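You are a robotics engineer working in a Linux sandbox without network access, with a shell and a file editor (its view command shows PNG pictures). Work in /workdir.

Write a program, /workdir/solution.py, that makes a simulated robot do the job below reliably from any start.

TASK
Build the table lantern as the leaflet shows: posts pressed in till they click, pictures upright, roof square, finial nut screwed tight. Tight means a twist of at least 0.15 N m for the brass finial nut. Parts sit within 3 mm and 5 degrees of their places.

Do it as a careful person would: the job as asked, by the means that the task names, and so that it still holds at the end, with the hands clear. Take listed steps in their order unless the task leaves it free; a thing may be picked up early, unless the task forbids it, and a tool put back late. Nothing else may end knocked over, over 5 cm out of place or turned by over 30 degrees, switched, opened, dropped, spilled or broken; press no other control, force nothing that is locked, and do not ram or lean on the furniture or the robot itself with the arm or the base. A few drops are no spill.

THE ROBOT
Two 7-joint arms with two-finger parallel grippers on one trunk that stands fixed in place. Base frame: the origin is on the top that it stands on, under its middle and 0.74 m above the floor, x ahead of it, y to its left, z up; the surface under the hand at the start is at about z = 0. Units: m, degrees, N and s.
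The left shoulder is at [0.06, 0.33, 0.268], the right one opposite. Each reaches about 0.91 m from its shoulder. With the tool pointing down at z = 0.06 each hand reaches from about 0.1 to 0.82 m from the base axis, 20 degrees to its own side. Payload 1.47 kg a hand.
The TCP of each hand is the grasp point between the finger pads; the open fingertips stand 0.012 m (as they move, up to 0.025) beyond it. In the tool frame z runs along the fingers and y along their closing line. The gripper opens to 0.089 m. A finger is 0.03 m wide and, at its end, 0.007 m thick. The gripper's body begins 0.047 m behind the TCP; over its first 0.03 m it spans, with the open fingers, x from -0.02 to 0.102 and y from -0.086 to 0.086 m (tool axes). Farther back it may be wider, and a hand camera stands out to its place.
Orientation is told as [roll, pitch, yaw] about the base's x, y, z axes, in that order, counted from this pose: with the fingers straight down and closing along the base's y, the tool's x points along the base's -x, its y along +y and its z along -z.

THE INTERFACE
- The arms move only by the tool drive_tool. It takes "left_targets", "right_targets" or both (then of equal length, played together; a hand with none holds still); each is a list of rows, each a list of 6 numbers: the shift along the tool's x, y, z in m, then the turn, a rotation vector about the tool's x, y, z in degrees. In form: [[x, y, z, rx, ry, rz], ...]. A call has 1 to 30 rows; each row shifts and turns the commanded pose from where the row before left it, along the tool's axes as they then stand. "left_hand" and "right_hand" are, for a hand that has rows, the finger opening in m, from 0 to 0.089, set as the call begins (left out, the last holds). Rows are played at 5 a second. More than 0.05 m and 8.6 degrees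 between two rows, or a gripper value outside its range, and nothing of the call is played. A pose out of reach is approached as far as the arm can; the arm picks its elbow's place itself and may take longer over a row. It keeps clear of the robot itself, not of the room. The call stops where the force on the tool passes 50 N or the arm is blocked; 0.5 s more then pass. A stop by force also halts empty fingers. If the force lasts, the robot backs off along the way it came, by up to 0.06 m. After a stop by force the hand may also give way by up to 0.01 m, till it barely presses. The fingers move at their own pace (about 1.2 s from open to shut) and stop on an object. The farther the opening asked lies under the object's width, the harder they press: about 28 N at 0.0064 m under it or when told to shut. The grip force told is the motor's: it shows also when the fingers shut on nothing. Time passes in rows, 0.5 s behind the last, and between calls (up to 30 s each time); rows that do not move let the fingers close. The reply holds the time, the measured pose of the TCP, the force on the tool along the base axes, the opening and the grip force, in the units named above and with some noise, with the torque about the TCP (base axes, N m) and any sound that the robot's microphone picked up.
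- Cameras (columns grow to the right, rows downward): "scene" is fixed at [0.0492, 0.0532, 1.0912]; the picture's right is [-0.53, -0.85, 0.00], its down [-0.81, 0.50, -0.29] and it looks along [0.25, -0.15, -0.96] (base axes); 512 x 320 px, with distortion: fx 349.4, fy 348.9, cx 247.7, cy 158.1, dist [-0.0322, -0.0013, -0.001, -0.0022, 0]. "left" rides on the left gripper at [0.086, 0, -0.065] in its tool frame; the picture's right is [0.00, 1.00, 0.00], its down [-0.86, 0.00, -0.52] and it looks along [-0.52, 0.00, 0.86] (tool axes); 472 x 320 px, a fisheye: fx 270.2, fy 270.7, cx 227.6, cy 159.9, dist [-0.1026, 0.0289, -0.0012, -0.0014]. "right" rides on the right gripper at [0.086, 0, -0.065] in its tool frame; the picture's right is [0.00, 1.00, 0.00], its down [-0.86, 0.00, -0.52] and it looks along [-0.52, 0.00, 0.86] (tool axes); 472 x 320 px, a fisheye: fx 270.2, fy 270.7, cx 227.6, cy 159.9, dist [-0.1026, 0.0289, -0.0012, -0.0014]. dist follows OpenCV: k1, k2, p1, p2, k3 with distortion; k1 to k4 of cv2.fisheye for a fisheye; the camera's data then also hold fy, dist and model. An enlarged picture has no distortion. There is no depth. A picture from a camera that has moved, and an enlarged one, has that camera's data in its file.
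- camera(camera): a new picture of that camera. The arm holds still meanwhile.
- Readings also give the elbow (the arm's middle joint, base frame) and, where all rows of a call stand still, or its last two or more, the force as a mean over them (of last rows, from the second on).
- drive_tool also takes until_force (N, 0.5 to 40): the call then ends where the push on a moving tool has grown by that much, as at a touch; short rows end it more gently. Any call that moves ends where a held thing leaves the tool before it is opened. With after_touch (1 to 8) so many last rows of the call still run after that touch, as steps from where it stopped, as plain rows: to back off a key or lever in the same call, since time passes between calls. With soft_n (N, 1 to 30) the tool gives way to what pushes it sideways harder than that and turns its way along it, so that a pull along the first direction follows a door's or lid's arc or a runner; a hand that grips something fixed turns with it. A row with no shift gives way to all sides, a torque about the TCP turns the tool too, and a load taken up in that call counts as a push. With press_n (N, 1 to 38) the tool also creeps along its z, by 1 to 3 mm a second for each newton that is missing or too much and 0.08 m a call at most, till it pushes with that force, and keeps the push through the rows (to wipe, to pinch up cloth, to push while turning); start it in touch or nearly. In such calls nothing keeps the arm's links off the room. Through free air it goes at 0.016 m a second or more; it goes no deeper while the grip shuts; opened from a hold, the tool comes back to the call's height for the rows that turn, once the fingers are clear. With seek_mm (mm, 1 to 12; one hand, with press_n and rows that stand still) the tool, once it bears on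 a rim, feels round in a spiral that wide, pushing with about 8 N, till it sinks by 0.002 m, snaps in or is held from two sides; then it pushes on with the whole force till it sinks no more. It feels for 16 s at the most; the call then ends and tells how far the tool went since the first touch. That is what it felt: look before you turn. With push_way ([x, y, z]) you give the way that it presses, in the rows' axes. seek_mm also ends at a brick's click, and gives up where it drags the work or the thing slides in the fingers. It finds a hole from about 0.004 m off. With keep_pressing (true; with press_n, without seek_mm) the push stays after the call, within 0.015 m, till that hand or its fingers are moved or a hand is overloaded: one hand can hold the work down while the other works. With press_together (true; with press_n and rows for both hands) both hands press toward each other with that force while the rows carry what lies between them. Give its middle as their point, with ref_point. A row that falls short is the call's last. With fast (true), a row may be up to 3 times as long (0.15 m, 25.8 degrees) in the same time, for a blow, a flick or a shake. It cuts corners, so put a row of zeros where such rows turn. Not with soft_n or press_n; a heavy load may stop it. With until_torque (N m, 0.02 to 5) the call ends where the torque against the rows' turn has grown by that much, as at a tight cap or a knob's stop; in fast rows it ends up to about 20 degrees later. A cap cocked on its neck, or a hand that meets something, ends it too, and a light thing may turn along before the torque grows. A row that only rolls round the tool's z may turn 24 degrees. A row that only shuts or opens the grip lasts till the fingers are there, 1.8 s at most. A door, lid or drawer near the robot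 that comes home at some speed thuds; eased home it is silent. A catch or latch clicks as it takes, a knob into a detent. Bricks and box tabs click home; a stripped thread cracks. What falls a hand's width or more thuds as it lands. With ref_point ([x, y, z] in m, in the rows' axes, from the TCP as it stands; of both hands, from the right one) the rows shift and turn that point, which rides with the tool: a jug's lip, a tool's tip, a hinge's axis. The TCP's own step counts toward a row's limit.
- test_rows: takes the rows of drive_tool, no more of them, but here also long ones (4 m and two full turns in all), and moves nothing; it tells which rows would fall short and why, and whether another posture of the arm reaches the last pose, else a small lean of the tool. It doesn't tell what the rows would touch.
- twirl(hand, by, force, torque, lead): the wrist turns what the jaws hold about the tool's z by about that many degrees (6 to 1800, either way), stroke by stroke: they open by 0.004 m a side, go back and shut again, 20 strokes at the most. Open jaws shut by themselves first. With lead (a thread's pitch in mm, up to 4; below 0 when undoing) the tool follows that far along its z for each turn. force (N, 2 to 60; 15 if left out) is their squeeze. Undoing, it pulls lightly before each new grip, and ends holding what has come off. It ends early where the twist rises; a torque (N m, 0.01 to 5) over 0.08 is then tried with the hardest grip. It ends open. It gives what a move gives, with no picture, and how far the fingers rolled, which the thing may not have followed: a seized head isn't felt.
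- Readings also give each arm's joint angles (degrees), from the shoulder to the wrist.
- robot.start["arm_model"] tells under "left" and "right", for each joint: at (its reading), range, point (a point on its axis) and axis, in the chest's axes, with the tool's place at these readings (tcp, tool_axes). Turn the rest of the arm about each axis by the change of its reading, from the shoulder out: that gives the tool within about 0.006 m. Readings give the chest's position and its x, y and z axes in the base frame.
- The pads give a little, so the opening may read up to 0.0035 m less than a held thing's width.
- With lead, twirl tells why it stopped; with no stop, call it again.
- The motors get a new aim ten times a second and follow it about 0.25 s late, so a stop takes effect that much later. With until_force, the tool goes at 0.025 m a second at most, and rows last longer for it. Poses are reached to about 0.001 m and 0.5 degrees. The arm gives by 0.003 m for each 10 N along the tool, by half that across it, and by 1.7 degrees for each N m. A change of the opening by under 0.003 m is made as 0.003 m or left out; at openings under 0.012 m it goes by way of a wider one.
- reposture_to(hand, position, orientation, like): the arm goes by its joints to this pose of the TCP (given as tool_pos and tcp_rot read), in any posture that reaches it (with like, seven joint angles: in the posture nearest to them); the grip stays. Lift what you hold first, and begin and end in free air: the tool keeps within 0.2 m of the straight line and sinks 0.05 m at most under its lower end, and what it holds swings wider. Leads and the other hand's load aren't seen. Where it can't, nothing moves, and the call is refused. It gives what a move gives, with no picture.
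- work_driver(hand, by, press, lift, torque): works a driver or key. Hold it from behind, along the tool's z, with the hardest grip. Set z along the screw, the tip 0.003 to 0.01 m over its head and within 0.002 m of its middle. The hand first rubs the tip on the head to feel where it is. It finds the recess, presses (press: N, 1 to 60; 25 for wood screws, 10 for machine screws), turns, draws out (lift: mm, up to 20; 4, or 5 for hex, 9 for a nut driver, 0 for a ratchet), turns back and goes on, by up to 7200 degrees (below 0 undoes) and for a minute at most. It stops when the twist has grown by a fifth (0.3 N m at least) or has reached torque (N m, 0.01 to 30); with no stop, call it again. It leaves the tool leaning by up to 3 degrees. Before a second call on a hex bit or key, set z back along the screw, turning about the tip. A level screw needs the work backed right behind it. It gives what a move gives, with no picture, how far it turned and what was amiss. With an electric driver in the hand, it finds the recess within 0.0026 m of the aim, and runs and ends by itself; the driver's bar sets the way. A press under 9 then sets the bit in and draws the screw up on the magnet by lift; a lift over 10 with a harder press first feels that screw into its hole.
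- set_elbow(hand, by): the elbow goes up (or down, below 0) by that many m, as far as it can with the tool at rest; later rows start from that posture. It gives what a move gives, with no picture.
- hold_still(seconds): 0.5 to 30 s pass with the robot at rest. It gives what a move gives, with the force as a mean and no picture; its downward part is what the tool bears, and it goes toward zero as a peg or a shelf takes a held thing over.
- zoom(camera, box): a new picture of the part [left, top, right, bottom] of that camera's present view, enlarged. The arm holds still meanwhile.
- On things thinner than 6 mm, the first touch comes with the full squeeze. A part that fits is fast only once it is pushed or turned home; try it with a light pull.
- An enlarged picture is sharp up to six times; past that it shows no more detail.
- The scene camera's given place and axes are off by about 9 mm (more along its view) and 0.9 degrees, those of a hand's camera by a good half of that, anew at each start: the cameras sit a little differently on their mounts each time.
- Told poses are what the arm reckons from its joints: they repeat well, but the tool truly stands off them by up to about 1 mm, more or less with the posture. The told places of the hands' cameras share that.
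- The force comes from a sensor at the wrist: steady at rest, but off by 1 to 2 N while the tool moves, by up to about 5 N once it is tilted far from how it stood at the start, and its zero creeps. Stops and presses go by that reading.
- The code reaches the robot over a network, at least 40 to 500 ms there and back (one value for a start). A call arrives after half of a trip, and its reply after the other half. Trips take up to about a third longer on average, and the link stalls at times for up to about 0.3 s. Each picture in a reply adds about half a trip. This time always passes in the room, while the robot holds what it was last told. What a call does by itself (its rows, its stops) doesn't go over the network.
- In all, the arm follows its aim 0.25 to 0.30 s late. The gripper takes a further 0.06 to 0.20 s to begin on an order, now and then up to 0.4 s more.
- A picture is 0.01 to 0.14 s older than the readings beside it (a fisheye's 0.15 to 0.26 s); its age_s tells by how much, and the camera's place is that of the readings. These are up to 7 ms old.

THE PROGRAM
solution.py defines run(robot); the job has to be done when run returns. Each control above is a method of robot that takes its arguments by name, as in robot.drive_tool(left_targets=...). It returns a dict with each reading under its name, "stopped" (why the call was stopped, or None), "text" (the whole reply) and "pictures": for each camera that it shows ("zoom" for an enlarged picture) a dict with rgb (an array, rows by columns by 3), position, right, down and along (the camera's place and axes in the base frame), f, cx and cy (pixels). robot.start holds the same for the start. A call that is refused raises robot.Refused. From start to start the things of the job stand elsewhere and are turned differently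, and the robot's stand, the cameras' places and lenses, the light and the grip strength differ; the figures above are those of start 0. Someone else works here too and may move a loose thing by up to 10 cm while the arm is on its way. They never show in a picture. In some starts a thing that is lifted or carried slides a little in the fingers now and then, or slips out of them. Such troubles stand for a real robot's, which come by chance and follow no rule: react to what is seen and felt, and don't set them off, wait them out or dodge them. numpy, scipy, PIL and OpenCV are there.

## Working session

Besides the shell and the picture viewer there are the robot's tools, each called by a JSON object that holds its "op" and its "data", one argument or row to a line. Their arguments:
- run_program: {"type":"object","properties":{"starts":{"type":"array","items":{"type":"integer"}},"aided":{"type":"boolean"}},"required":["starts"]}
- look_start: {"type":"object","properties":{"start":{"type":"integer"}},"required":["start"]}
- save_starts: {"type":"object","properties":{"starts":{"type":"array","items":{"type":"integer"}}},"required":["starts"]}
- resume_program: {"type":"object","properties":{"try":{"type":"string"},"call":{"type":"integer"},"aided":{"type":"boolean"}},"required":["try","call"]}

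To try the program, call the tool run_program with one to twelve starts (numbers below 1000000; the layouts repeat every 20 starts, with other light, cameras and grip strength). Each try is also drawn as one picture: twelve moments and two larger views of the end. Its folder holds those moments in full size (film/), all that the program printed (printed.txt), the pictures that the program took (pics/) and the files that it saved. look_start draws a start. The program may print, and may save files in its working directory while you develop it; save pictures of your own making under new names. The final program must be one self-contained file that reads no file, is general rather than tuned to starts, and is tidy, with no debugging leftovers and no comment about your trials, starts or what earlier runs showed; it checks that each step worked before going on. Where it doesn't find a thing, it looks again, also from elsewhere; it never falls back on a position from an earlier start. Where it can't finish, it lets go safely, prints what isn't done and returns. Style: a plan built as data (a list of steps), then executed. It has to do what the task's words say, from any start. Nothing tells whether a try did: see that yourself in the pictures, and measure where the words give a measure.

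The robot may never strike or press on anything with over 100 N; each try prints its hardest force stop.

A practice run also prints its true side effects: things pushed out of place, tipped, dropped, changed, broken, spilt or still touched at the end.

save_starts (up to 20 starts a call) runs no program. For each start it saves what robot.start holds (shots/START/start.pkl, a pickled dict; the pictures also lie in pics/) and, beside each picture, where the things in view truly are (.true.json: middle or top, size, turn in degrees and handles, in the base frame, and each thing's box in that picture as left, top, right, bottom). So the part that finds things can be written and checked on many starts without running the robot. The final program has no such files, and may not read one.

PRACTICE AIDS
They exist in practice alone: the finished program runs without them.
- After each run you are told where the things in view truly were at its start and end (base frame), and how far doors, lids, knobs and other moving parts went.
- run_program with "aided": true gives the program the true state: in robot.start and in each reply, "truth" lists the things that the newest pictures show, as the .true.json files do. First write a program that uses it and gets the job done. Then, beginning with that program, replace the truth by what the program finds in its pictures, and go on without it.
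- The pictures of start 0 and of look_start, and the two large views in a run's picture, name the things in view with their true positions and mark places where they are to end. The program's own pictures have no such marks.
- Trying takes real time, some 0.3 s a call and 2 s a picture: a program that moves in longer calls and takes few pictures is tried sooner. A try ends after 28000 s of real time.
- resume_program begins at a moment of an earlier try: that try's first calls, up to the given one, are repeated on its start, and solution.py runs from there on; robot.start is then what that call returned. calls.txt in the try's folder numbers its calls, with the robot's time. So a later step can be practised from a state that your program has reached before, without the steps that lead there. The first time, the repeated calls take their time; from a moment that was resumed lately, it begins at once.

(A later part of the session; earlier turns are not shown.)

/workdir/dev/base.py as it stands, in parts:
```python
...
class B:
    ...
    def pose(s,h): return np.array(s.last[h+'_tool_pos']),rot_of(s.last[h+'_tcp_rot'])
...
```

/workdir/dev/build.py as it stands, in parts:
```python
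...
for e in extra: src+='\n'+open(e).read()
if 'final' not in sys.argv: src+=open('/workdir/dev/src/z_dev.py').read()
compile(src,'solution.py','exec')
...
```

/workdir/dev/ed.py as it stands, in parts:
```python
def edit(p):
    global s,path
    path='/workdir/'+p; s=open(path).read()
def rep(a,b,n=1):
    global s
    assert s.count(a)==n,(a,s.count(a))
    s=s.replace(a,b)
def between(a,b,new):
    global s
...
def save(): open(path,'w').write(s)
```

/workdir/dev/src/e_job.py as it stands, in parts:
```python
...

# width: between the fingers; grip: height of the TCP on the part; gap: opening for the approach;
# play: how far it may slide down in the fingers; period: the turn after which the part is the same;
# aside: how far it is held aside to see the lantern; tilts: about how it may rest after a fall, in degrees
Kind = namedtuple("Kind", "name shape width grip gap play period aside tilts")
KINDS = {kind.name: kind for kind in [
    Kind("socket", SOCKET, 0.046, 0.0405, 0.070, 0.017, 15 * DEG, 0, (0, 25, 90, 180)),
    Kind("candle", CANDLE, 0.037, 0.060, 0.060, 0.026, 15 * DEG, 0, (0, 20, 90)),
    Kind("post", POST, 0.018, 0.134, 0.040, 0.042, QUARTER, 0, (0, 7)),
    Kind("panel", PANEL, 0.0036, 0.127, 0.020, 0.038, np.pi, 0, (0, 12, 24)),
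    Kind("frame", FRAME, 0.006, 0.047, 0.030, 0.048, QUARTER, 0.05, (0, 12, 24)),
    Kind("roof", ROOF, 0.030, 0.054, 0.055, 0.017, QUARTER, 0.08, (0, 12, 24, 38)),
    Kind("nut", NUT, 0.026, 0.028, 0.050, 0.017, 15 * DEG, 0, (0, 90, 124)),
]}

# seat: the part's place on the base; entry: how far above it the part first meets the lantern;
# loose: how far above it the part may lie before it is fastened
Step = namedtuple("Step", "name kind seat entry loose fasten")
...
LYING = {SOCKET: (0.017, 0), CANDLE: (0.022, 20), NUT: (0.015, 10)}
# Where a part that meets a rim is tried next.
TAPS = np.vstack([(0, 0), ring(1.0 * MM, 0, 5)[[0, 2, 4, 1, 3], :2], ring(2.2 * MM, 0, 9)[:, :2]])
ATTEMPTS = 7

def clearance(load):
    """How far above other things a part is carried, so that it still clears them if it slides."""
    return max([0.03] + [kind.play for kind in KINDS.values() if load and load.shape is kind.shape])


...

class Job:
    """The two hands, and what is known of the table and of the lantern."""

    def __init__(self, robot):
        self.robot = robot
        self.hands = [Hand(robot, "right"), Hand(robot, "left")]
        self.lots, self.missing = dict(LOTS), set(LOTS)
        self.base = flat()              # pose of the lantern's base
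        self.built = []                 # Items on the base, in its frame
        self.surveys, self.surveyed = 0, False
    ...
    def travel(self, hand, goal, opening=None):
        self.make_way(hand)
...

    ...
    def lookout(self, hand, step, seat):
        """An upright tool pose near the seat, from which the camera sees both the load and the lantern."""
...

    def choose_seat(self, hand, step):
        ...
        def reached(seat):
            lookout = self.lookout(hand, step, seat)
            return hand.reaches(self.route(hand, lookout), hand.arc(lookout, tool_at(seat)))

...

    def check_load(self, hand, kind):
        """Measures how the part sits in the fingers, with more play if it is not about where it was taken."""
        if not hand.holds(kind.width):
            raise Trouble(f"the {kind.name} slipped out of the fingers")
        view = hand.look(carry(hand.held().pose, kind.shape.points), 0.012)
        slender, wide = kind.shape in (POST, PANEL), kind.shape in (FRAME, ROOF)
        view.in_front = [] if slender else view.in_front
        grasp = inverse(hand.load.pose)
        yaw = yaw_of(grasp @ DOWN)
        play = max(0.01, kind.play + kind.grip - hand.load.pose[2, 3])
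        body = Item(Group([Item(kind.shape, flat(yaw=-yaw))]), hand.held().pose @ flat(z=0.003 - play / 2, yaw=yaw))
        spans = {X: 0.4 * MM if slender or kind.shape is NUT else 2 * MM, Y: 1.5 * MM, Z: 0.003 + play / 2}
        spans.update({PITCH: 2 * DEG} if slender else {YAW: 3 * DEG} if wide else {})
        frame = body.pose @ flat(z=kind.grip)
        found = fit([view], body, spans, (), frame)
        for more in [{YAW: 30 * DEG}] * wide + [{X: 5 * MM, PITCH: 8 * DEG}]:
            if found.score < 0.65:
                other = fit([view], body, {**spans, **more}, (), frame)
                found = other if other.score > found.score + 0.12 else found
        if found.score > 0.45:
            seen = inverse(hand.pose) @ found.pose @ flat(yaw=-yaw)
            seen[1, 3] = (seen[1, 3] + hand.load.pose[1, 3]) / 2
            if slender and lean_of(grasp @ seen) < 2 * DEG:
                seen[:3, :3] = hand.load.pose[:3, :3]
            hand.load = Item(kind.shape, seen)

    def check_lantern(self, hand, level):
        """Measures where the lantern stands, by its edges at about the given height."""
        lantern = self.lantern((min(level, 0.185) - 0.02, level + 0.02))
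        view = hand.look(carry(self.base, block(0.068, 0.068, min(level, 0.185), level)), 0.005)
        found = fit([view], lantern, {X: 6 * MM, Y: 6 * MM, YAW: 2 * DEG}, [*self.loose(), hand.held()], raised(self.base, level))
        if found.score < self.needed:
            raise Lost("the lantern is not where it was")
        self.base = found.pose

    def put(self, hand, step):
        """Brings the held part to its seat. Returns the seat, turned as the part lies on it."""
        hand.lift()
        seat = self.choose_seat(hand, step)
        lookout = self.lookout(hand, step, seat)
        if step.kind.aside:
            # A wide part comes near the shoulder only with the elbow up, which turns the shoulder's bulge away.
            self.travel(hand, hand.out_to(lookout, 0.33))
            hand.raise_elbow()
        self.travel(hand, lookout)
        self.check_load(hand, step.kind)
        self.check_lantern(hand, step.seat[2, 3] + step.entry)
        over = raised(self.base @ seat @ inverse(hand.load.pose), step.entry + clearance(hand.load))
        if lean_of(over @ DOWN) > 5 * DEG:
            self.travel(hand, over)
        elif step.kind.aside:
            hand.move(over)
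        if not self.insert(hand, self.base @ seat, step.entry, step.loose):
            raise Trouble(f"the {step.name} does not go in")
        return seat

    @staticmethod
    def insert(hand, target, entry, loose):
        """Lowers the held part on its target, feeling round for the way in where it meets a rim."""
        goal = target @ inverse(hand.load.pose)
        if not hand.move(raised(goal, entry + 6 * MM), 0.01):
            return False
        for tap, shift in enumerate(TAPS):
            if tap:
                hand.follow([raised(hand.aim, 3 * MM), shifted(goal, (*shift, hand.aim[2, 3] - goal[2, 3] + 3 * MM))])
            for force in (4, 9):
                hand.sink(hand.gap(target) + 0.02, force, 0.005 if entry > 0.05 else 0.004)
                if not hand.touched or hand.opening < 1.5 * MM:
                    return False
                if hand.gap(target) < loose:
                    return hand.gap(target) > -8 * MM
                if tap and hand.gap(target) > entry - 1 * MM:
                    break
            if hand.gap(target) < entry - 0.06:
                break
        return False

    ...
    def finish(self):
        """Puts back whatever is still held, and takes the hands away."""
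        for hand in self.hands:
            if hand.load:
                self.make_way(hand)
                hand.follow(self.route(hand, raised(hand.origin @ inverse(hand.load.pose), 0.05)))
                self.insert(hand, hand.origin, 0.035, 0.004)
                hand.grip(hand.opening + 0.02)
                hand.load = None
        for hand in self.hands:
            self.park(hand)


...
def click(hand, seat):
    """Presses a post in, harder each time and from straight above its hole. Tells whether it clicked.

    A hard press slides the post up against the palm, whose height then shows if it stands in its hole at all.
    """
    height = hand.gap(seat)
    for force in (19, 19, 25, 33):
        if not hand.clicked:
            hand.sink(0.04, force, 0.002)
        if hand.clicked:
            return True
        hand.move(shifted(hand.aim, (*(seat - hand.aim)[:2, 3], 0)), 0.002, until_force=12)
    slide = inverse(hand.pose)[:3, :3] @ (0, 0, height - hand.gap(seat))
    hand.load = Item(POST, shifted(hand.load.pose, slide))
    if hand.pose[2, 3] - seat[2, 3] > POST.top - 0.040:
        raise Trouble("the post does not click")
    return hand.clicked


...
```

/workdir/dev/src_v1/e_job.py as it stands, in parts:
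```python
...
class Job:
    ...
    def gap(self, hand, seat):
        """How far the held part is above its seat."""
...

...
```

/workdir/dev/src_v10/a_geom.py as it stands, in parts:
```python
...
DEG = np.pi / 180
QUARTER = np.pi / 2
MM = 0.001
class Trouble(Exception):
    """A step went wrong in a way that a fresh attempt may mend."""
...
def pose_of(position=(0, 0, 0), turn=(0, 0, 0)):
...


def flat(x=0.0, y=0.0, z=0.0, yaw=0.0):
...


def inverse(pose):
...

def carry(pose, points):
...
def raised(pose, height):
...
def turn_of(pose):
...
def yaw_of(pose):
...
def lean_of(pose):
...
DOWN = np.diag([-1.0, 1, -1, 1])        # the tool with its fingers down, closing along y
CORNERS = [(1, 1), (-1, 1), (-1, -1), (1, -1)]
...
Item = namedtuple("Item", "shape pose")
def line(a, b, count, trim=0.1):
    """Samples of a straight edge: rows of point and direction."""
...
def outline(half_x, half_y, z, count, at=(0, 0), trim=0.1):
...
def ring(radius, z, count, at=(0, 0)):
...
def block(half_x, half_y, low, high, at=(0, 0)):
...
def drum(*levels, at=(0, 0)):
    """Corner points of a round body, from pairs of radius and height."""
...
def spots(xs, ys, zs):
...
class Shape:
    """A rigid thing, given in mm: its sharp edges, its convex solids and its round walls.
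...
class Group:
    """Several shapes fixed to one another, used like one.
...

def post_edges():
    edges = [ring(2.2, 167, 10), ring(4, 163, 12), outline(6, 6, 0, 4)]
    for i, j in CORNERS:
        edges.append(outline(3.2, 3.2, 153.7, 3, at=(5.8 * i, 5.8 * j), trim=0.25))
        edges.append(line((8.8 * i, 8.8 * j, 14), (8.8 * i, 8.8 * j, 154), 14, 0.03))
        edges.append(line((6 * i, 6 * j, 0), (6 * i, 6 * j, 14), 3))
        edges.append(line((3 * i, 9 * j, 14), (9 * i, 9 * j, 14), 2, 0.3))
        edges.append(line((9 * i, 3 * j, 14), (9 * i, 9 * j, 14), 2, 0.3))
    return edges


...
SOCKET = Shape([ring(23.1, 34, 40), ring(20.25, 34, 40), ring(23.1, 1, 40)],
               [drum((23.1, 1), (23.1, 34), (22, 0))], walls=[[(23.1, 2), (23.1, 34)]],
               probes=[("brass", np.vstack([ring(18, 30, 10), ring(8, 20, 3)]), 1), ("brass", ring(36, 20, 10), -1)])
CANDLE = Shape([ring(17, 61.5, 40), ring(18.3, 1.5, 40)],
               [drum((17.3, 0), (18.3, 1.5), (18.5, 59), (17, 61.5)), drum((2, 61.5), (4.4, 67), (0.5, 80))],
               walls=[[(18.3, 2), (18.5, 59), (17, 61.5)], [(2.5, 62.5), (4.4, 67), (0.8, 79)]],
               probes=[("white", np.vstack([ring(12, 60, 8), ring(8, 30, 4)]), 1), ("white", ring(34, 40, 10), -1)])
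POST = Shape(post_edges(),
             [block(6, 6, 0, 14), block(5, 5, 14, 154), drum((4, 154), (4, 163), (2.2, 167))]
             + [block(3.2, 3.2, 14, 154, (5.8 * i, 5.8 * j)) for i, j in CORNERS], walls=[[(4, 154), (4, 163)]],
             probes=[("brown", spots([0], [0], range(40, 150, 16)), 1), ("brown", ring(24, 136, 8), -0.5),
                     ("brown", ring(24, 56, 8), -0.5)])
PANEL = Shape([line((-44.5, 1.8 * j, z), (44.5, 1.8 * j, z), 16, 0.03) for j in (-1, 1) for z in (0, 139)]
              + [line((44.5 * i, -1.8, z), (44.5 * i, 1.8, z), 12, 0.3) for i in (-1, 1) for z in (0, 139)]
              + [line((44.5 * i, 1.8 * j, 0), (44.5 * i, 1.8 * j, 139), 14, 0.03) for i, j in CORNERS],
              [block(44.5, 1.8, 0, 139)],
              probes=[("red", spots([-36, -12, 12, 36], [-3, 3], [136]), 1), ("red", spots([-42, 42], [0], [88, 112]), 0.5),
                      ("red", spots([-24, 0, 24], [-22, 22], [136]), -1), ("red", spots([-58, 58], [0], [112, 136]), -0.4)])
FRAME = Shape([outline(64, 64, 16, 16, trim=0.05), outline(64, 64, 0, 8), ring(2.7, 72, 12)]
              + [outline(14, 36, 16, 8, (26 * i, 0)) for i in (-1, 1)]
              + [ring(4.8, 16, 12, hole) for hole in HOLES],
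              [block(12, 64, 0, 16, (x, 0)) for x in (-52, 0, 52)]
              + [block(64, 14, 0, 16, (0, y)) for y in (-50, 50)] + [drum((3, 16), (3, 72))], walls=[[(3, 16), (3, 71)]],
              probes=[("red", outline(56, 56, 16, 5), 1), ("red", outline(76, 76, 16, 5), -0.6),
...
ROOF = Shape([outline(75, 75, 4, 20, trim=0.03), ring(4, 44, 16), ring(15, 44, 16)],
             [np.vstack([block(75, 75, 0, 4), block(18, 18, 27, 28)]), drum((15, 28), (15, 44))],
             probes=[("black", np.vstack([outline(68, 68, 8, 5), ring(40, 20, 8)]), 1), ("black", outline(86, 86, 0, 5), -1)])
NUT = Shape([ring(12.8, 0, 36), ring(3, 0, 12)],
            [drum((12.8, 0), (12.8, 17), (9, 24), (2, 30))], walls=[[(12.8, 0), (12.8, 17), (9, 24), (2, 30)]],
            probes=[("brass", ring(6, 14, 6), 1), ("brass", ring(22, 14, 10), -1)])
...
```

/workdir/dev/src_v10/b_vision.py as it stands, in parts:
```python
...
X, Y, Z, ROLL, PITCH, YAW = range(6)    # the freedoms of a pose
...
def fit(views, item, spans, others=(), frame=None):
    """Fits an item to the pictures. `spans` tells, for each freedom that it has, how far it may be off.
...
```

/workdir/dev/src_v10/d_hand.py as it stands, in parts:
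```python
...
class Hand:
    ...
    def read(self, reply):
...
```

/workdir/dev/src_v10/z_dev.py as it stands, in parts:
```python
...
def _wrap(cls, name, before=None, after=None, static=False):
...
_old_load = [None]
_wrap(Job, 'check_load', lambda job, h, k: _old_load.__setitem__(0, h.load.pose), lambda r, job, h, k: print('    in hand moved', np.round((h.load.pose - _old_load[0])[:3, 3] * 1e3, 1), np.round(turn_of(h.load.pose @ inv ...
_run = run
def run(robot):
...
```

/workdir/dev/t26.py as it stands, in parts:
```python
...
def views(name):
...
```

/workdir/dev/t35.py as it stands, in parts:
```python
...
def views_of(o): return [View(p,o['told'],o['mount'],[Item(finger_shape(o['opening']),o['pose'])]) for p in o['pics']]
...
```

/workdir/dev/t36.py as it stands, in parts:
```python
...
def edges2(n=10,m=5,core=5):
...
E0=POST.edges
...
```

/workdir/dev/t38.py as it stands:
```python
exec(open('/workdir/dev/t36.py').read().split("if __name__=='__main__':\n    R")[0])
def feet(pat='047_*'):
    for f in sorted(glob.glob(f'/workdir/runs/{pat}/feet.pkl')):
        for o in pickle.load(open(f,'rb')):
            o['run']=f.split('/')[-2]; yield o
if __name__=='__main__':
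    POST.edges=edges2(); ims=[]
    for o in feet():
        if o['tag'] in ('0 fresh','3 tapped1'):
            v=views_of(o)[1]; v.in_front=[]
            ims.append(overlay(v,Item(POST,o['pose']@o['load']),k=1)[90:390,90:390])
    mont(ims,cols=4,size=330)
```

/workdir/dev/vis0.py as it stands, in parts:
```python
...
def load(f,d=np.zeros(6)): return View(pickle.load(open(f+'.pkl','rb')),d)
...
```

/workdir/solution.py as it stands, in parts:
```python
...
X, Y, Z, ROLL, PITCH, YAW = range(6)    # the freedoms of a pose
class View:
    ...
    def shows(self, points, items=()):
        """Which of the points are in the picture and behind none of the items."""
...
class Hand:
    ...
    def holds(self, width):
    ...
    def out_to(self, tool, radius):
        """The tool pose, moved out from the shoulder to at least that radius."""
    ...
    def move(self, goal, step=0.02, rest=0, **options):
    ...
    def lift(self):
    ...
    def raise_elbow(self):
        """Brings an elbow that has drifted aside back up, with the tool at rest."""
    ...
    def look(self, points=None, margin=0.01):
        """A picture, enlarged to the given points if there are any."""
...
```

View /workdir/v/a.png

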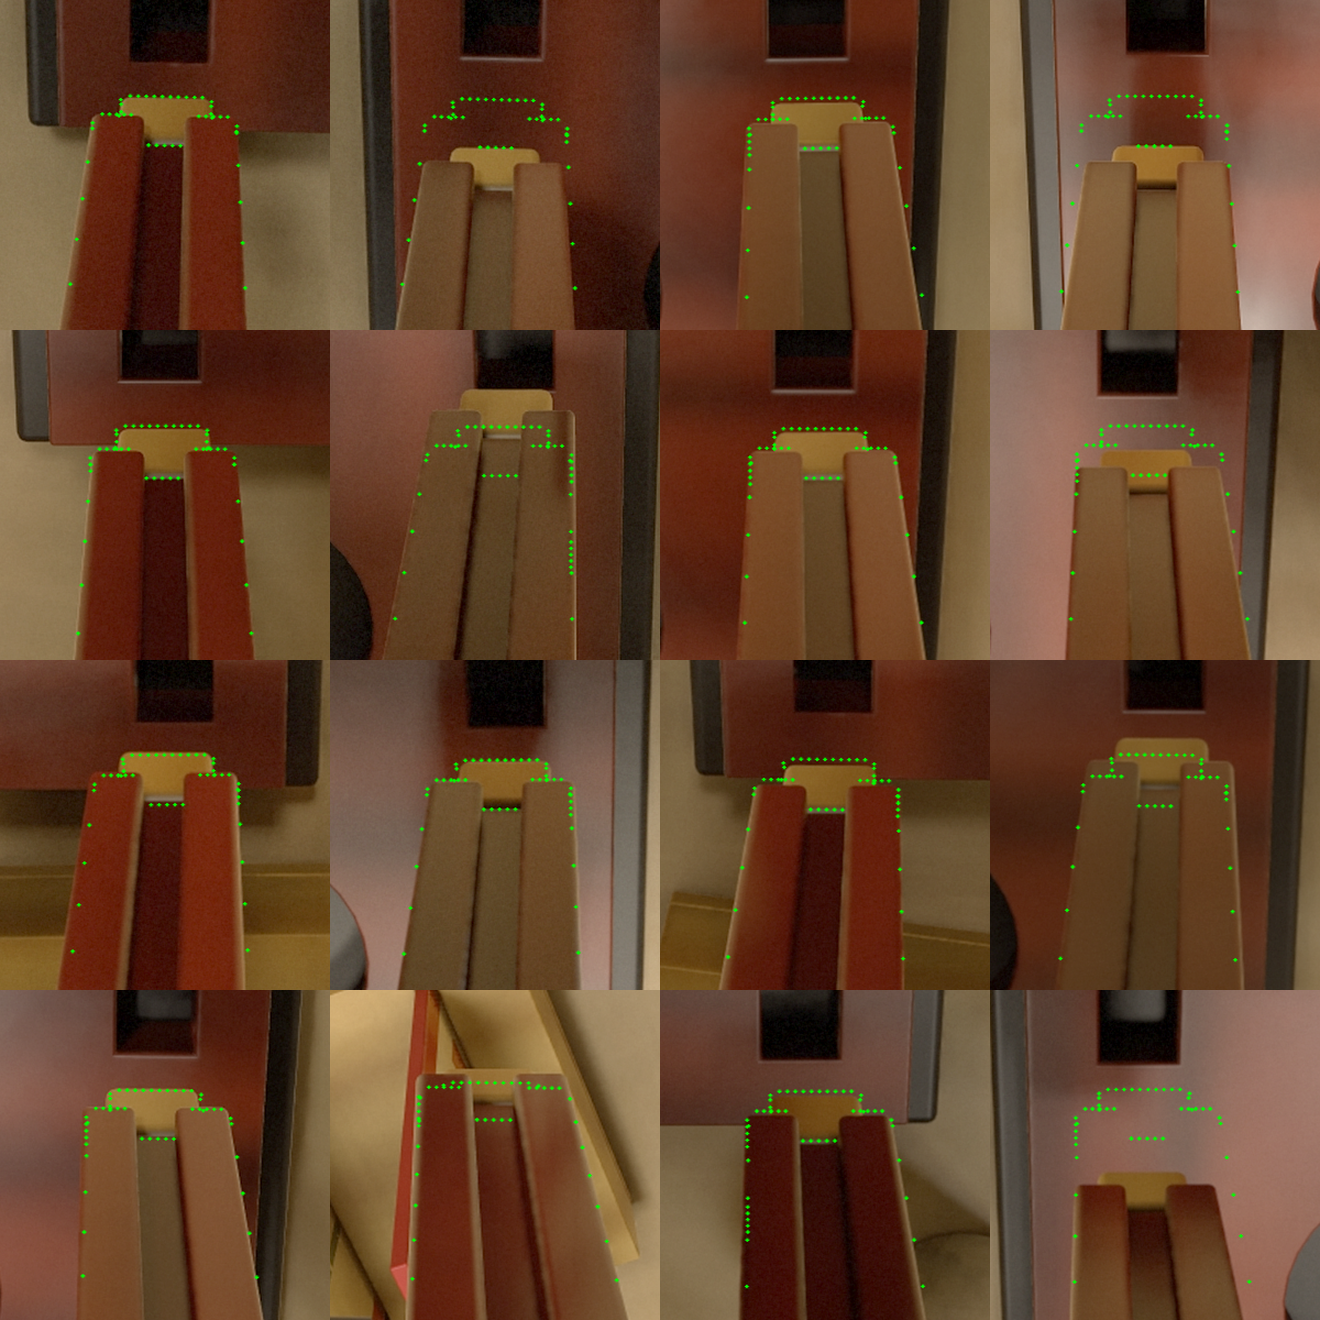

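```bash
cd /workdir && cat > dev/t39.py <<'E'
exec(open('/workdir/dev/t38.py').read().split("if __name__=='__main__':\n    POST")[0])
import time
kind=KINDS['post']
def new_fit(o,views,load,variant):
    held=o['pose']@load
    for v in views: v.in_front=[]
    grasp=inverse(load); yaw=yaw_of(grasp@DOWN); play=max(0.01,kind.play+kind.grip-load[2,3])
    body=Item(Group([Item(kind.shape,flat(yaw=-yaw))]),held@flat(z=0.003-play/2,yaw=yaw))
    if variant=='A':
        POST.edges=E0; views=views[:1]
        spans={X:0.4*MM,Y:1.5*MM,Z:0.003+play/2,PITCH:2*DEG}; frame=body.pose@flat(z=kind.grip)
        found=fit(views,body,spans,(),frame)
        if found.score<.65:
            other=fit(views,body,{**spans,X:5*MM,PITCH:8*DEG},(),frame); found=other if other.score>found.score+.12 else found
    else:
        POST.edges=edges2()
        spans={X:0.4*MM,Y:1.5*MM,Z:0.003+play/2,PITCH:8*DEG}; frame=held@flat(z=load[2,3]-.022,yaw=yaw)
        found=fit(views,body,spans,(),frame)
        if variant=='C':
            foot=Item(Group(body.shape.items,(-1,.03)),found.pose)
            found=fit(views[1:],foot,{Y:1.5*MM,PITCH:8*DEG},(),frame)
    seen=inverse(o['pose'])@found.pose@flat(yaw=-yaw)
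    return seen,found.score
if __name__=='__main__':
    rng=np.random.default_rng(0); R={v:[] for v in 'ABC'}; ims=[]; t0=time.time()
    for o in feet():
        V=views_of(o); line_=f"{o['run'][-3:]} {o['tag']:10s}"
        t=min(o['truth'],key=lambda t:np.linalg.norm(t['centre']-carry(o['pose']@o['load'],(0,0,.0835)))); line_+=f" tilt {t['tilt']:2d}"
        for var in 'ABC':
            res=[]
            for k in range(3):
                p=flat(z=.022)@pose_of((0,0,-rng.uniform(0,.02)*(k>0)*0),(0,rng.uniform(-3,3)*DEG*(k>0),0))@flat(z=-.022)
                seen,sc=new_fit(o,V,p@o['load'],var)
                res.append(np.r_[(seen-o['load'])[:3,3]*1e3,turn_of(seen@inverse(o['load']))[1]/DEG,sc])
            R[var].append(res); res=np.array(res)
            line_+=f" |{var} {res[0,0]:5.1f} {res[0,1]:4.1f} {res[0,2]:4.1f} {res[0,3]:4.1f} s{res[0,4]:.2f} ±{np.ptp(res[:,0]):.1f}"
        print(line_,flush=True)
    print(time.time()-t0)
E
timeout 560 python3 dev/t39.py
```

```text
312 0 fresh    tilt  0 |A   0.1 -0.7 -0.3 -0.1 s0.89 ±0.3 |B  -0.0 -0.1 -0.3 -0.1 s0.78 ±0.2 |C  -0.0  0.0 -0.3 -0.1 s0.97 ±0.2
312 1 fresh    tilt  0 |A  -0.8 -0.7 -0.4 -0.5 s0.86 ±0.1 |B  -0.8 -0.1 -0.7 -0.6 s0.77 ±0.2 |C  -0.8  0.2 -0.7 -0.6 s1.00 ±0.0
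312 1 tapped0  tilt  1 |A  -0.8 -0.2  0.1 -0.6 s0.83 ±0.0 |B  -0.9 -0.2 -0.3 -0.9 s0.94 ±0.1 |C  -0.9 -0.2 -0.3 -0.9 s1.00 ±0.0
312 1 tapped1  tilt  1 |A  -1.2 -0.2  0.1 -0.8 s0.92 ±0.2 |B  -1.3 -0.2 -0.2 -1.0 s0.95 ±0.0 |C  -1.3 -0.3 -0.2 -1.0 s1.00 ±0.1
312 2 fresh    tilt  0 |A  -0.1 -0.5  0.0  0.1 s0.88 ±2.7 |B   0.1 -0.2 -1.0 -0.4 s0.85 ±0.3 |C   0.1 -0.2 -1.0 -0.4 s1.00 ±0.3
312 3 fresh    tilt  0 |A  -0.4 -0.5  0.0 -0.0 s0.87 ±0.1 |B  -0.3 -0.4 -0.4 -0.3 s0.91 ±0.2 |C  -0.3 -0.4 -0.4 -0.3 s1.00 ±0.1
312 3 tapped0  tilt  1 |A  -2.7 -0.2  0.1 -1.2 s0.82 ±0.3 |B  -2.7 -0.3 -0.3 -1.5 s0.92 ±0.3 |C  -2.7 -0.4 -0.3 -1.5 s1.00 ±0.3
312 3 tapped1  tilt  4 |A  -4.8 -0.3  0.5 -1.9 s0.77 ±2.1 |B  -6.9 -0.4 -0.4 -3.4 s0.89 ±0.0 |C  -6.9 -0.4 -0.4 -3.4 s1.00 ±0.2
313 0 fresh    tilt  0 |A  -0.3 -1.5 -0.3 -0.2 s0.69 ±0.1 |B  -0.3 -0.5 -0.9 -0.4 s0.78 ±0.2 |C  -0.3 -0.3 -0.9 -0.5 s1.00 ±0.0
313 1 fresh    tilt  0 |A   0.6 -0.2 -0.9  0.0 s0.89 ±0.2 |B   0.6  0.1 -1.1 -0.2 s0.82 ±0.2 |C   0.6  0.2 -1.1 -0.2 s1.00 ±0.2
313 1 tapped0  tilt  0 |A  -0.7 -0.1 -0.0 -0.4 s0.88 ±0.2 |B  -0.8  0.2 -0.2 -0.5 s0.86 ±0.0 |C  -0.8  0.3 -0.2 -0.5 s1.00 ±0.0
313 1 tapped1  tilt  0 |A  -1.2 -0.1 -0.0 -0.5 s0.86 ±0.2 |B  -1.2  0.2 -0.2 -0.7 s0.80 ±0.2 |C  -1.2  0.2 -0.2 -0.7 s1.00 ±0.2
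313 2 fresh    tilt  0 |A  -0.5 -0.3 -0.6  0.0 s0.86 ±0.2 |B  -0.2  0.1 -1.7 -0.5 s0.84 ±0.2 |C  -0.2  0.2 -1.7 -0.6 s1.00 ±0.0
313 3 fresh    tilt  0 |A  -0.1 -0.3 -0.7 -0.0 s0.87 ±0.3 |B   0.1  0.2 -1.0 -0.3 s0.83 ±0.0 |C   0.1  0.2 -1.0 -0.3 s1.00 ±0.0
313 3 tapped0  tilt  2 |A  -3.1 -0.2  0.0 -1.4 s0.83 ±0.2 |B  -2.9  0.3 -0.4 -1.6 s0.84 ±0.2 |C  -2.9  0.4 -0.4 -1.6 s0.97 ±0.2
313 3 tapped1  tilt  4 |A  -5.0 -0.2  0.5 -2.1 s0.73 ±1.9 |B  -7.0  0.3 -0.5 -3.5 s0.77 ±0.1 |C  -7.0  0.4 -0.5 -3.5 s1.00 ±0.0
314 0 fresh    tilt  0 |A  -0.4 -0.5  0.2 -0.3 s0.82 ±0.1 |B  -0.6  0.2  0.4 -0.3 s0.82 ±0.0 |C  -0.6  0.3  0.4 -0.3 s1.00 ±0.0
314 1 fresh    tilt  0 |A  -0.1 -0.4  0.3  0.2 s0.88 ±0.1 |B  -0.1 -0.2  0.0 -0.1 s0.85 ±0.2 |C  -0.1 -0.1  0.0 -0.1 s1.00 ±0.2
314 1 tapped0  tilt  1 |A   2.2 -0.2 -0.5  0.9 s0.87 ±0.1 |B   2.1 -0.2 -0.5  0.8 s0.94 ±0.1 |C   2.1 -0.2 -0.5  0.8 s1.00 ±0.1
314 1 tapped1  tilt  1 |A   2.3 -0.2 -0.4  0.9 s0.86 ±0.1 |B   2.2 -0.1 -0.5  0.8 s0.93 ±0.1 |C   2.1 -0.0 -0.5  0.8 s0.98 ±0.1
314 2 fresh    tilt  0 |A   0.1 -0.8  2.2  0.1 s0.83 ±0.2 |B   0.2 -0.4  1.8 -0.3 s0.79 ±0.0 |C   0.2 -0.3  1.8 -0.3 s0.91 ±0.0
314 3 fresh    tilt  0 |A   0.1 -1.0 -0.3 -0.1 s0.75 ±0.1 |B   0.5  0.1 -1.1 -0.2 s0.79 ±0.2 |C   0.5  0.2 -1.1 -0.2 s1.00 ±0.5
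314 3 tapped0  tilt  1 |A   2.3 -0.2  2.3  0.8 s0.82 ±0.2 |B   2.2  0.3  2.2  0.7 s0.81 ±0.0 |C   2.1  0.3  2.2  0.7 s0.98 ±0.0
314 3 tapped1  tilt  3 |A   4.8 -0.2  1.8  2.0 s0.77 ±0.1 |B   4.9  0.4  1.2  1.9 s0.76 ±0.3 |C   4.8  0.5  1.2  1.9 s1.00 ±0.3
315 0 fresh    tilt  1 |A  -0.2 -1.0  0.0  0.1 s0.70 ±0.2 |B  -0.4 -0.1 -0.2 -0.3 s0.73 ±0.2 |C  -0.4  0.0 -0.2 -0.3 s1.00 ±0.2
315 1 fresh    tilt  0 |A   0.5 -1.2  0.0  0.5 s0.74 ±0.1 |B   0.7 -0.9 -1.0 -0.3 s0.81 ±0.3 |C   0.7 -0.9 -1.0 -0.3 s1.00 ±0.2
315 1 tapped0  tilt  1 |A   3.5 -0.8 -0.5  1.7 s0.73 ±0.5 |B   3.7  0.0 -0.9  1.7 s0.72 ±0.1 |C   2.9  0.2 -0.9  1.3 s1.00 ±0.2
315 1 tapped1  tilt  2 |A   3.7 -0.8 -0.6  1.8 s0.72 ±0.3 |B   3.5  0.1 -1.2  1.7 s0.72 ±0.1 |C   3.5  0.4 -1.2  1.7 s0.98 ±0.1
315 2 fresh    tilt  0 |A   0.1 -0.9  0.1  0.2 s0.78 ±0.4 |B  -0.2 -0.1  0.2  0.1 s0.74 ±0.0 |C  -0.2  0.0  0.2  0.1 s1.00 ±0.1
315 3 fresh    tilt  0 |A  -0.2 -0.6  0.0 -0.2 s0.77 ±0.2 |B  -0.2 -0.3  0.1 -0.2 s0.76 ±0.0 |C  -0.2 -0.2  0.1 -0.2 s0.95 ±0.0
315 3 tapped0  tilt  1 |A  -2.1 -0.7 -0.1 -1.1 s0.63 ±0.0 |B  -2.1  0.3  0.1 -1.0 s0.73 ±0.0 |C  -2.1  0.4  0.1 -1.0 s0.98 ±0.0
315 3 tapped1  tilt  2 |A  -3.3 -0.3 -0.1 -1.6 s0.84 ±1.7 |B  -3.4 -0.3 -0.3 -1.8 s0.85 ±0.1 |C  -3.4 -0.3 -0.3 -1.8 s0.95 ±0.0
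317 0 fresh    tilt  0 |A   1.2 -1.5 -1.3  0.6 s0.70 ±0.0 |B   1.0 -0.5 -1.4  0.2 s0.76 ±0.3 |C   1.0 -0.2 -1.4  0.2 s0.98 ±0.4
317 1 fresh    tilt  0 |A   0.8 -1.7 -1.3  0.2 s0.74 ±0.1 |B   0.5 -0.4 -1.2  0.1 s0.79 ±0.0 |C   0.5 -0.2 -1.2  0.1 s0.98 ±0.4
317 1 tapped0  tilt  1 |A  -2.5 -0.8  0.2 -0.9 s0.72 ±0.2 |B  -2.6  0.3 -0.1 -1.2 s0.76 ±0.3 |C  -2.6  0.5 -0.1 -1.2 s1.00 ±0.4
317 1 tapped1  tilt  2 |A  -3.2 -0.9  0.2 -1.2 s0.73 ±2.3 |B  -3.4  0.4 -0.1 -1.6 s0.80 ±0.5 |C  -3.3  0.6 -0.1 -1.6 s1.00 ±0.3
317 2 fresh    tilt  0 |A   1.4 -1.6 -1.5  0.3 s0.75 ±0.1 |B   1.6 -0.5 -2.2  0.2 s0.73 ±0.1 |C   1.5 -0.3 -2.2  0.2 s0.98 ±0.1
317 3 fresh    tilt  1 |A   1.3 -1.7 -1.3  0.4 s0.62 ±0.0 |B   1.1 -0.7 -1.2  0.3 s0.72 ±0.2 |C   1.1 -0.6 -1.2  0.3 s0.98 ±0.2
317 3 tapped0  tilt  1 |A   0.1 -0.9 -0.4  0.1 s0.60 ±0.1 |B   0.1  0.1 -0.6 -0.1 s0.74 ±0.1 |C   0.1  0.2 -0.6 -0.1 s0.98 ±0.1
317 3 tapped1  tilt  1 |A   0.1 -0.9 -0.5  0.1 s0.62 ±0.3 |B   0.1  0.2 -0.7 -0.1 s0.75 ±0.0 |C   0.1  0.3 -0.7 -0.1 s1.00 ±0.1
318 0 fresh    tilt  1 |A  -0.5 -0.8 -0.5 -0.3 s0.81 ±0.2 |B  -0.4 -0.1 -1.0 -0.6 s0.79 ±0.2 |C  -0.4  0.2 -1.0 -0.6 s1.00 ±0.0
318 1 fresh    tilt  0 |A  -0.1 -0.8 -0.5 -0.2 s0.86 ±0.0 |B  -0.1 -0.1 -0.9 -0.4 s0.78 ±0.0 |C  -0.1  0.2 -0.9 -0.4 s0.98 ±0.2
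318 1 tapped0  tilt  0 |A  -0.2 -0.2  0.2 -0.1 s0.85 ±0.2 |B  -0.3 -0.1  0.1 -0.2 s0.91 ±0.0 |C  -0.3  0.0  0.1 -0.2 s1.00 ±0.0
318 1 tapped1  tilt  0 |A  -0.3 -0.1  0.2 -0.1 s0.82 ±0.2 |B  -0.4 -0.2  0.1 -0.2 s0.91 ±0.3 |C  -0.4 -0.1  0.1 -0.2 s0.98 ±0.3
318 2 fresh    tilt  1 |A   0.1 -0.4 -0.3  0.4 s0.75 ±0.1 |B   0.0 -0.6 -0.6 -0.2 s0.85 ±0.2 |C   0.0 -0.7 -0.6 -0.2 s1.00 ±0.1
318 3 fresh    tilt  0 |A  -0.3 -0.6 -0.5 -0.1 s0.75 ±0.3 |B  -0.2  0.3 -0.8 -0.3 s0.75 ±0.0 |C  -0.2  0.4 -0.8 -0.3 s0.98 ±0.1
318 3 tapped0  tilt  1 |A   1.6 -0.2 -0.3  0.6 s0.69 ±0.7 |B   1.4  0.8 -0.2  0.6 s0.73 ±0.1 |C   1.4  0.9 -0.1  0.6 s0.95 ±0.1
318 3 tapped1  tilt  1 |A   3.0 -0.2 -0.4  1.3 s0.73 ±0.0 |B   3.0  0.7 -1.2  1.2 s0.73 ±0.1 |C   3.0  0.8 -1.2  1.2 s0.98 ±0.1
319 0 fresh    tilt  0 |A   0.6 -0.0 -0.7  0.3 s0.83 ±0.1 |B   0.8 -0.4 -1.4  0.0 s0.83 ±0.3 |C   0.8 -0.5 -1.4 -0.0 s1.00 ±0.0
319 1 fresh    tilt  0 |A   1.3 -0.1  0.8  0.6 s0.86 ±0.0 |B   1.5 -0.3 -0.1  0.1 s0.93 ±0.0 |C   1.5 -0.3 -0.1  0.1 s1.00 ±0.0
319 1 tapped0  tilt  0 |A  -0.9  0.0 -0.5 -0.1 s0.85 ±0.1 |B  -0.5 -0.5 -1.6 -0.5 s0.84 ±0.0 |C  -0.5 -0.5 -1.6 -0.6 s1.00 ±0.0
319 1 tapped1  tilt  1 |A  -1.8  0.0 -0.5 -0.5 s0.83 ±0.2 |B  -1.5 -0.5 -1.6 -1.0 s0.84 ±0.1 |C  -1.5 -0.6 -1.6 -1.0 s1.00 ±0.3
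319 2 fresh    tilt  0 |A  -0.3 -1.0 -0.5 -0.0 s0.81 ±0.1 |B  -0.3 -0.5 -0.7 -0.2 s0.80 ±0.0 |C  -0.3 -0.5 -0.7 -0.2 s0.98 ±0.0
319 3 fresh    tilt 15 |A  -0.1 -0.0 -0.3  0.2 s0.82 ±0.4 |B   0.6 -0.6 -1.6 -0.3 s0.74 ±0.1 |C   0.6 -0.6 -1.6 -0.3 s0.89 ±0.4
319 3 tapped0  tilt 14 |A   1.3 -0.1  1.8  0.9 s0.75 ±0.3 |B   1.8 -0.2  0.9  0.7 s0.78 ±0.0 |C   1.8 -0.2  0.9  0.7 s0.92 ±0.2
319 3 tapped1  tilt 14 |A   1.2  0.0  1.7  0.8 s0.81 ±2.3 |B   1.7 -0.4  0.6  0.5 s0.77 ±0.1 |C   1.7 -0.5  0.6  0.5 s0.92 ±0.3
326 0 fresh    tilt  0 |A   0.0 -1.2 -1.3  0.1 s0.73 ±0.1 |B   0.0 -0.4 -1.6 -0.1 s0.76 ±0.4 |C   0.0 -0.3 -1.6 -0.1 s1.00 ±0.4
326 1 fresh    tilt  1 |A   0.7 -1.3 -1.8  0.2 s0.73 ±0.2 |B   6.5 -1.0 -1.5  2.8 s0.53 ±6.2 |C   0.1  0.0 -1.3 -0.5 s1.00 ±0.1
326 1 tapped0  tilt  1 |A   0.1 -0.6 -0.4  0.0 s0.71 ±0.0 |B  -0.1  0.4 -0.5 -0.1 s0.74 ±6.0 |C  -0.1  0.6 -0.5 -0.1 s1.00 ±0.5
326 1 tapped1  tilt  0 |A   0.1 -0.6 -0.5 -0.1 s0.71 ±0.4 |B  -0.2  0.4 -0.5 -0.2 s0.74 ±6.5 |C  -0.3  0.7 -0.5 -0.2 s1.00 ±0.5
326 2 fresh    tilt  0 |A   0.7 -1.0 -0.0  0.5 s0.86 ±0.3 |B   0.7 -0.7 -0.4  0.1 s0.83 ±0.1 |C   0.7 -0.8 -0.4  0.1 s1.00 ±0.4
326 3 fresh    tilt  0 |A  -0.2 -0.9  3.8  0.1 s0.80 ±0.1 |B  -0.2 -0.5  3.4 -0.2 s0.78 ±0.0 |C  -0.2 -0.4  3.4 -0.2 s1.00 ±0.0
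326 3 tapped0  tilt  3 |A  -5.3 -0.4 -0.4 -2.4 s0.76 ±1.8 |B  -5.3 -0.1 -0.3 -2.4 s0.77 ±0.0 |C  -5.3 -0.0 -0.3 -2.4 s0.98 ±0.0
326 3 tapped1  tilt  6 |A -10.4 -0.4 -0.7 -5.0 s0.69 ±1.4 |B -11.9 -0.0 -0.7 -5.6 s0.75 ±0.1 |C -11.9  0.0 -0.7 -5.6 s0.95 ±0.1
281.0986297130585
```

```bash
cd /workdir && cp -r dev/src dev/src_v11 && python3 - <<'E'
exec(open('/workdir/dev/ed.py').read())
edit('dev/src/a_geom.py')
between('def post_edges():','HOLES = ','''def foot_edges(count, height):
    """The edges of a post's tenon and shoulders, and its long edges up to a height."""
    edges = [outline(6, 6, 0, 2 * count)]
    for i, j in CORNERS:
        edges.append(line((6 * i, 6 * j, 0), (6 * i, 6 * j, 14), 3))
        edges.append(line((3 * i, 9 * j, 14), (9 * i, 9 * j, 14), count, 0.3))
        edges.append(line((9 * i, 3 * j, 14), (9 * i, 9 * j, 14), count, 0.3))
        edges.append(line((8.8 * i, 8.8 * j, 14), (8.8 * i, 8.8 * j, height), (height - 14) // 10, 0.03))
    return edges


''')
between('POST = Shape(','             probes=[("brown", spots([0]','''POST_SOLIDS = ([block(6, 6, 0, 14), block(5, 5, 14, 154), drum((4, 154), (4, 163), (2.2, 167))]
               + [block(3.2, 3.2, 14, 154, (5.8 * i, 5.8 * j)) for i, j in CORNERS])
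POST_FOOT = Shape(foot_edges(5, 44) + [outline(5, 5, 14, 5, trim=0.3)], POST_SOLIDS)
POST = Shape(foot_edges(2, 154) + [ring(2.2, 167, 10), ring(4, 163, 12)]
             + [outline(3.2, 3.2, 153.7, 3, (5.8 * i, 5.8 * j), 0.25) for i, j in CORNERS],
             POST_SOLIDS, walls=[[(4, 154), (4, 163)]],
''')
save()

edit('dev/src/e_job.py')
between('# width: between','# seat: the part','''# width: between the fingers; grip: height of the TCP on the part; gap: opening for the approach;
# play: how far it may slide down in the fingers; period: the turn after which the part is the same;
# aside: how far it is held aside to see the lantern; pace: a row's length as it is lowered into its place;
# tilts: about how it may rest after a fall, in degrees
Kind = namedtuple("Kind", "name shape width grip gap play period aside pace tilts")
KINDS = {kind.shape: kind for kind in [
    Kind("socket", SOCKET, 0.046, 0.0405, 0.070, 0.017, 15 * DEG, 0, 0.004, (0, 25, 90, 180)),
    Kind("candle", CANDLE, 0.037, 0.060, 0.060, 0.026, 15 * DEG, 0, 0.004, (0, 20, 90)),
    Kind("post", POST, 0.018, 0.134, 0.040, 0.042, QUARTER, 0, 0.002, (0, 7)),
    Kind("panel", PANEL, 0.0036, 0.127, 0.020, 0.038, np.pi, 0, 0.005, (0, 12, 24)),
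    Kind("frame", FRAME, 0.006, 0.047, 0.030, 0.048, QUARTER, 0.05, 0.004, (0, 12, 24)),
    Kind("roof", ROOF, 0.030, 0.054, 0.055, 0.017, QUARTER, 0.08, 0.005, (0, 12, 24, 38)),
    Kind("nut", NUT, 0.026, 0.028, 0.050, 0.017, 15 * DEG, 0, 0.004, (0, 90, 124)),
]}

''')
between('# Where a part that meets a rim','ATTEMPTS','''# Where a part that meets a rim is tried, round by round. Taps may turn it in the fingers, so the rounds are short.
TAPS = [[(0, 0), *carry(flat(yaw=yaw * DEG), ring(radius * MM, 0, 3)[:, :3])[:, :2]]
        for radius, yaw in [(1.0, 0), (1.2, 60), (2.2, 0), (2.2, 40), (2.2, 80)]]
''')
rep('''    return max([0.03] + [kind.play for kind in KINDS.values() if load and load.shape is kind.shape])''','''    return max(0.03, KINDS[load.shape].play if load else 0)''')
# check_load becomes a plain function
i=s.index('    def check_load('); j=s.index('    def check_lantern(')
s=s[:i]+s[j:]
rep('''class Job:
''','''def check_load(hand):
    """Measures how the part sits in the fingers, with more play if it is not about where it was. Tells if it shows."""
    kind = KINDS[hand.load.shape]
    if not hand.holds(kind.width):
        raise Trouble(f"the {kind.name} slipped out of the fingers")
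    view = hand.look(carry(hand.held().pose, kind.shape.points), 0.012)
    slender, wide = kind.shape in (POST, PANEL), kind.shape in (FRAME, ROOF)
    view.in_front = [] if slender else view.in_front
    grasp = inverse(hand.load.pose)
    yaw = yaw_of(grasp @ DOWN)
    play = max(0.01, kind.play + kind.grip - hand.load.pose[2, 3])
    body = Item(Group([Item(kind.shape, flat(yaw=-yaw))]), hand.held().pose @ flat(z=0.003 - play / 2, yaw=yaw))
    spans = {X: 0.4 * MM if slender or kind.shape is NUT else 2 * MM, Y: 1.5 * MM, Z: 0.003 + play / 2}
    spans.update({PITCH: 2 * DEG} if slender else {YAW: 3 * DEG} if wide else {})
    frame = body.pose @ flat(z=kind.grip)
    found = fit([view], body, spans, (), frame)
    for more in [{YAW: 30 * DEG}] * wide + [{X: 5 * MM, PITCH: 8 * DEG}] + [{X: 3 * MM, PITCH: 28 * DEG}] * slender:
        if found.score < 0.65:
            other = fit([view], body, {**spans, **more}, (), frame)
            found = other if other.score > found.score + 0.12 else found
    if found.score < 0.45:
        return False
    seen = inverse(hand.pose) @ found.pose @ flat(yaw=-yaw)
    seen[1, 3] = (seen[1, 3] + hand.load.pose[1, 3]) / 2
    if kind.shape is PANEL and lean_of(grasp @ seen) < 2 * DEG:
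        seen[:3, :3] = hand.load.pose[:3, :3]
    if kind.shape is POST:
        view = hand.look(carry(hand.pose @ seen, block(0.009, 0.009, 0, 0.02)), 0.02)
        view.in_front = []
        foot = fit([view], Item(POST_FOOT, hand.pose @ seen), {Y: 1.5 * MM, PITCH: 8 * DEG}, (), frame)
        seen = inverse(hand.pose) @ foot.pose if foot.score > 0.75 else seen
    hand.load = Item(kind.shape, seen)
    return True


class Job:
''')
between('        lookout = self.lookout(hand, step, seat)\n        if step.kind.aside:','        """Lowers the held part','''        if step.kind.aside:
            # A wide part comes near the shoulder only with the elbow up, which turns the shoulder's bulge away.
            self.travel(hand, hand.out_to(self.lookout(hand, step, seat), 0.33))
            hand.raise_elbow()
        for taps in TAPS:
            self.travel(hand, self.lookout(hand, step, seat))
            check_load(hand)
            self.check_lantern(hand, step.seat[2, 3] + step.entry)
            over = raised(self.base @ seat @ inverse(hand.load.pose), step.entry + clearance(hand.load))
            if lean_of(over @ DOWN) > 5 * DEG:
                self.travel(hand, over)
            elif step.kind.aside:
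                hand.move(over)
            if self.insert(hand, self.base @ seat, step.entry, step.loose, taps):
                return seat
            hand.lift()
        raise Trouble(f"the {step.name} does not go in")

    @staticmethod
    def insert(hand, target, entry, loose, taps):
''')
rep('for tap, shift in enumerate(TAPS):','for tap, shift in enumerate(taps):')
rep('0.005 if entry > 0.05 else 0.004)','KINDS[hand.load.shape].pace)')
rep('''                self.insert(hand, hand.origin, 0.035, 0.004)
''','''                check_load(hand)
                self.insert(hand, hand.origin, 0.035, 0.004, TAPS[0] + TAPS[2])
''')
between('''    A hard press slides the post up''','''    height = hand.gap(seat)''','''    A hard press slides the post up against the palm. Without a click it may be let go only if the palm's
    height and a look both show that it stands in its hole.
    """
''')
rep('''    if hand.pose[2, 3] - seat[2, 3] > POST.top - 0.040:
        raise Trouble("the post does not click")
    return hand.clicked
''','''    stands = check_load(hand) and lean_of(hand.held().pose) < 5 * DEG and hand.pose[2, 3] - seat[2, 3] < POST.top - 0.040
    if not (hand.clicked or stands):
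        raise Trouble("the post does not click")
    return hand.clicked
''')
for n in ['socket','candle','post','panel','frame','roof','nut']:
    s=s.replace(f'KINDS["{n}"]',f'KINDS[{n.upper()}]')
save()

edit('dev/src/z_dev.py')
between("_wrap(Job, 'check_load'","_run = run","""_check_load = check_load
def check_load(h):
    old = h.load.pose; r = _check_load(h)
    print('    in hand moved', np.round((h.load.pose - old)[:3, 3] * 1e3, 1), np.round(turn_of(h.load.pose @ inverse(old)) / DEG, 1), r)
    return r
""")
save()
E
grep -n "KINDS" dev/src/*.py; python3 dev/build.py final; python3 -m pyflakes solution.py 2>/dev/null | head; awk 'length>125' solution.py
```

```text
dev/src/e_job.py:8:KINDS = {kind.shape: kind for kind in [
dev/src/e_job.py:41:    return max(0.03, KINDS[load.shape].play if load else 0)
dev/src/e_job.py:65:    kind = KINDS[hand.load.shape]
dev/src/e_job.py:502:                hand.sink(hand.gap(target) + 0.02, force, KINDS[hand.load.shape].pace)
dev/src/e_job.py:633:    if lean_of(hand.pose @ DOWN) > 4 * DEG or hand.load.pose[2, 3] > KINDS[NUT].grip + 5 * MM:
dev/src/e_job.py:649:    Step("socket", KINDS[SOCKET], flat(z=0.014), 0.016, 0.004, settle),
dev/src/e_job.py:650:    Step("candle", KINDS[CANDLE], flat(z=0.018), 0.030, 0.004, settle),
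dev/src/e_job.py:651:    *[Step(f"post {k + 1}", KINDS[POST], flat(0.05 * i, 0.05 * j, 0.016), 0.014, 0.005, click)
dev/src/e_job.py:653:    *[Step(f"panel {k + 1}", KINDS[PANEL], flat(yaw=k * QUARTER) @ flat(0, 0.05, 0.030), 0.153, 0.004, settle)
dev/src/e_job.py:655:    Step("top frame", KINDS[FRAME], flat(z=0.170), 0.013, 0.004, settle),
dev/src/e_job.py:656:    Step("roof", KINDS[ROOF], flat(z=0.186), 0.056, 0.004, settle),
dev/src/e_job.py:657:    Step("finial nut", KINDS[NUT], flat(z=0.230), 0.012, 0.009, screw),
built 1572 lines
             probes=[("black", np.vstack([outline(68, 68, 8, 5), ring(40, 20, 8)]), 1), ("black", outline(86, 86, 0, 5), -1)])
                + [("white", spots([-112], range(-200, 201, 50), [0]), -0.5), ("white", spots([-80, -60], [-225, 225], [40]), -0.5)])
    levers = [1, 1, 1, *(np.linalg.norm(np.cross(axis, carry(offset, item.shape.points)), axis=1).max() for axis in np.eye(3))]
            seen = pose_in(k, x) if turn else sightings[k] @ flat(yaw=round((yaw - yaw_of(sightings[k])) / QUARTER) * QUARTER)
        found = fit([view], lantern, {X: 6 * MM, Y: 6 * MM, YAW: 2 * DEG}, [*self.loose(), hand.held()], raised(self.base, level))
```

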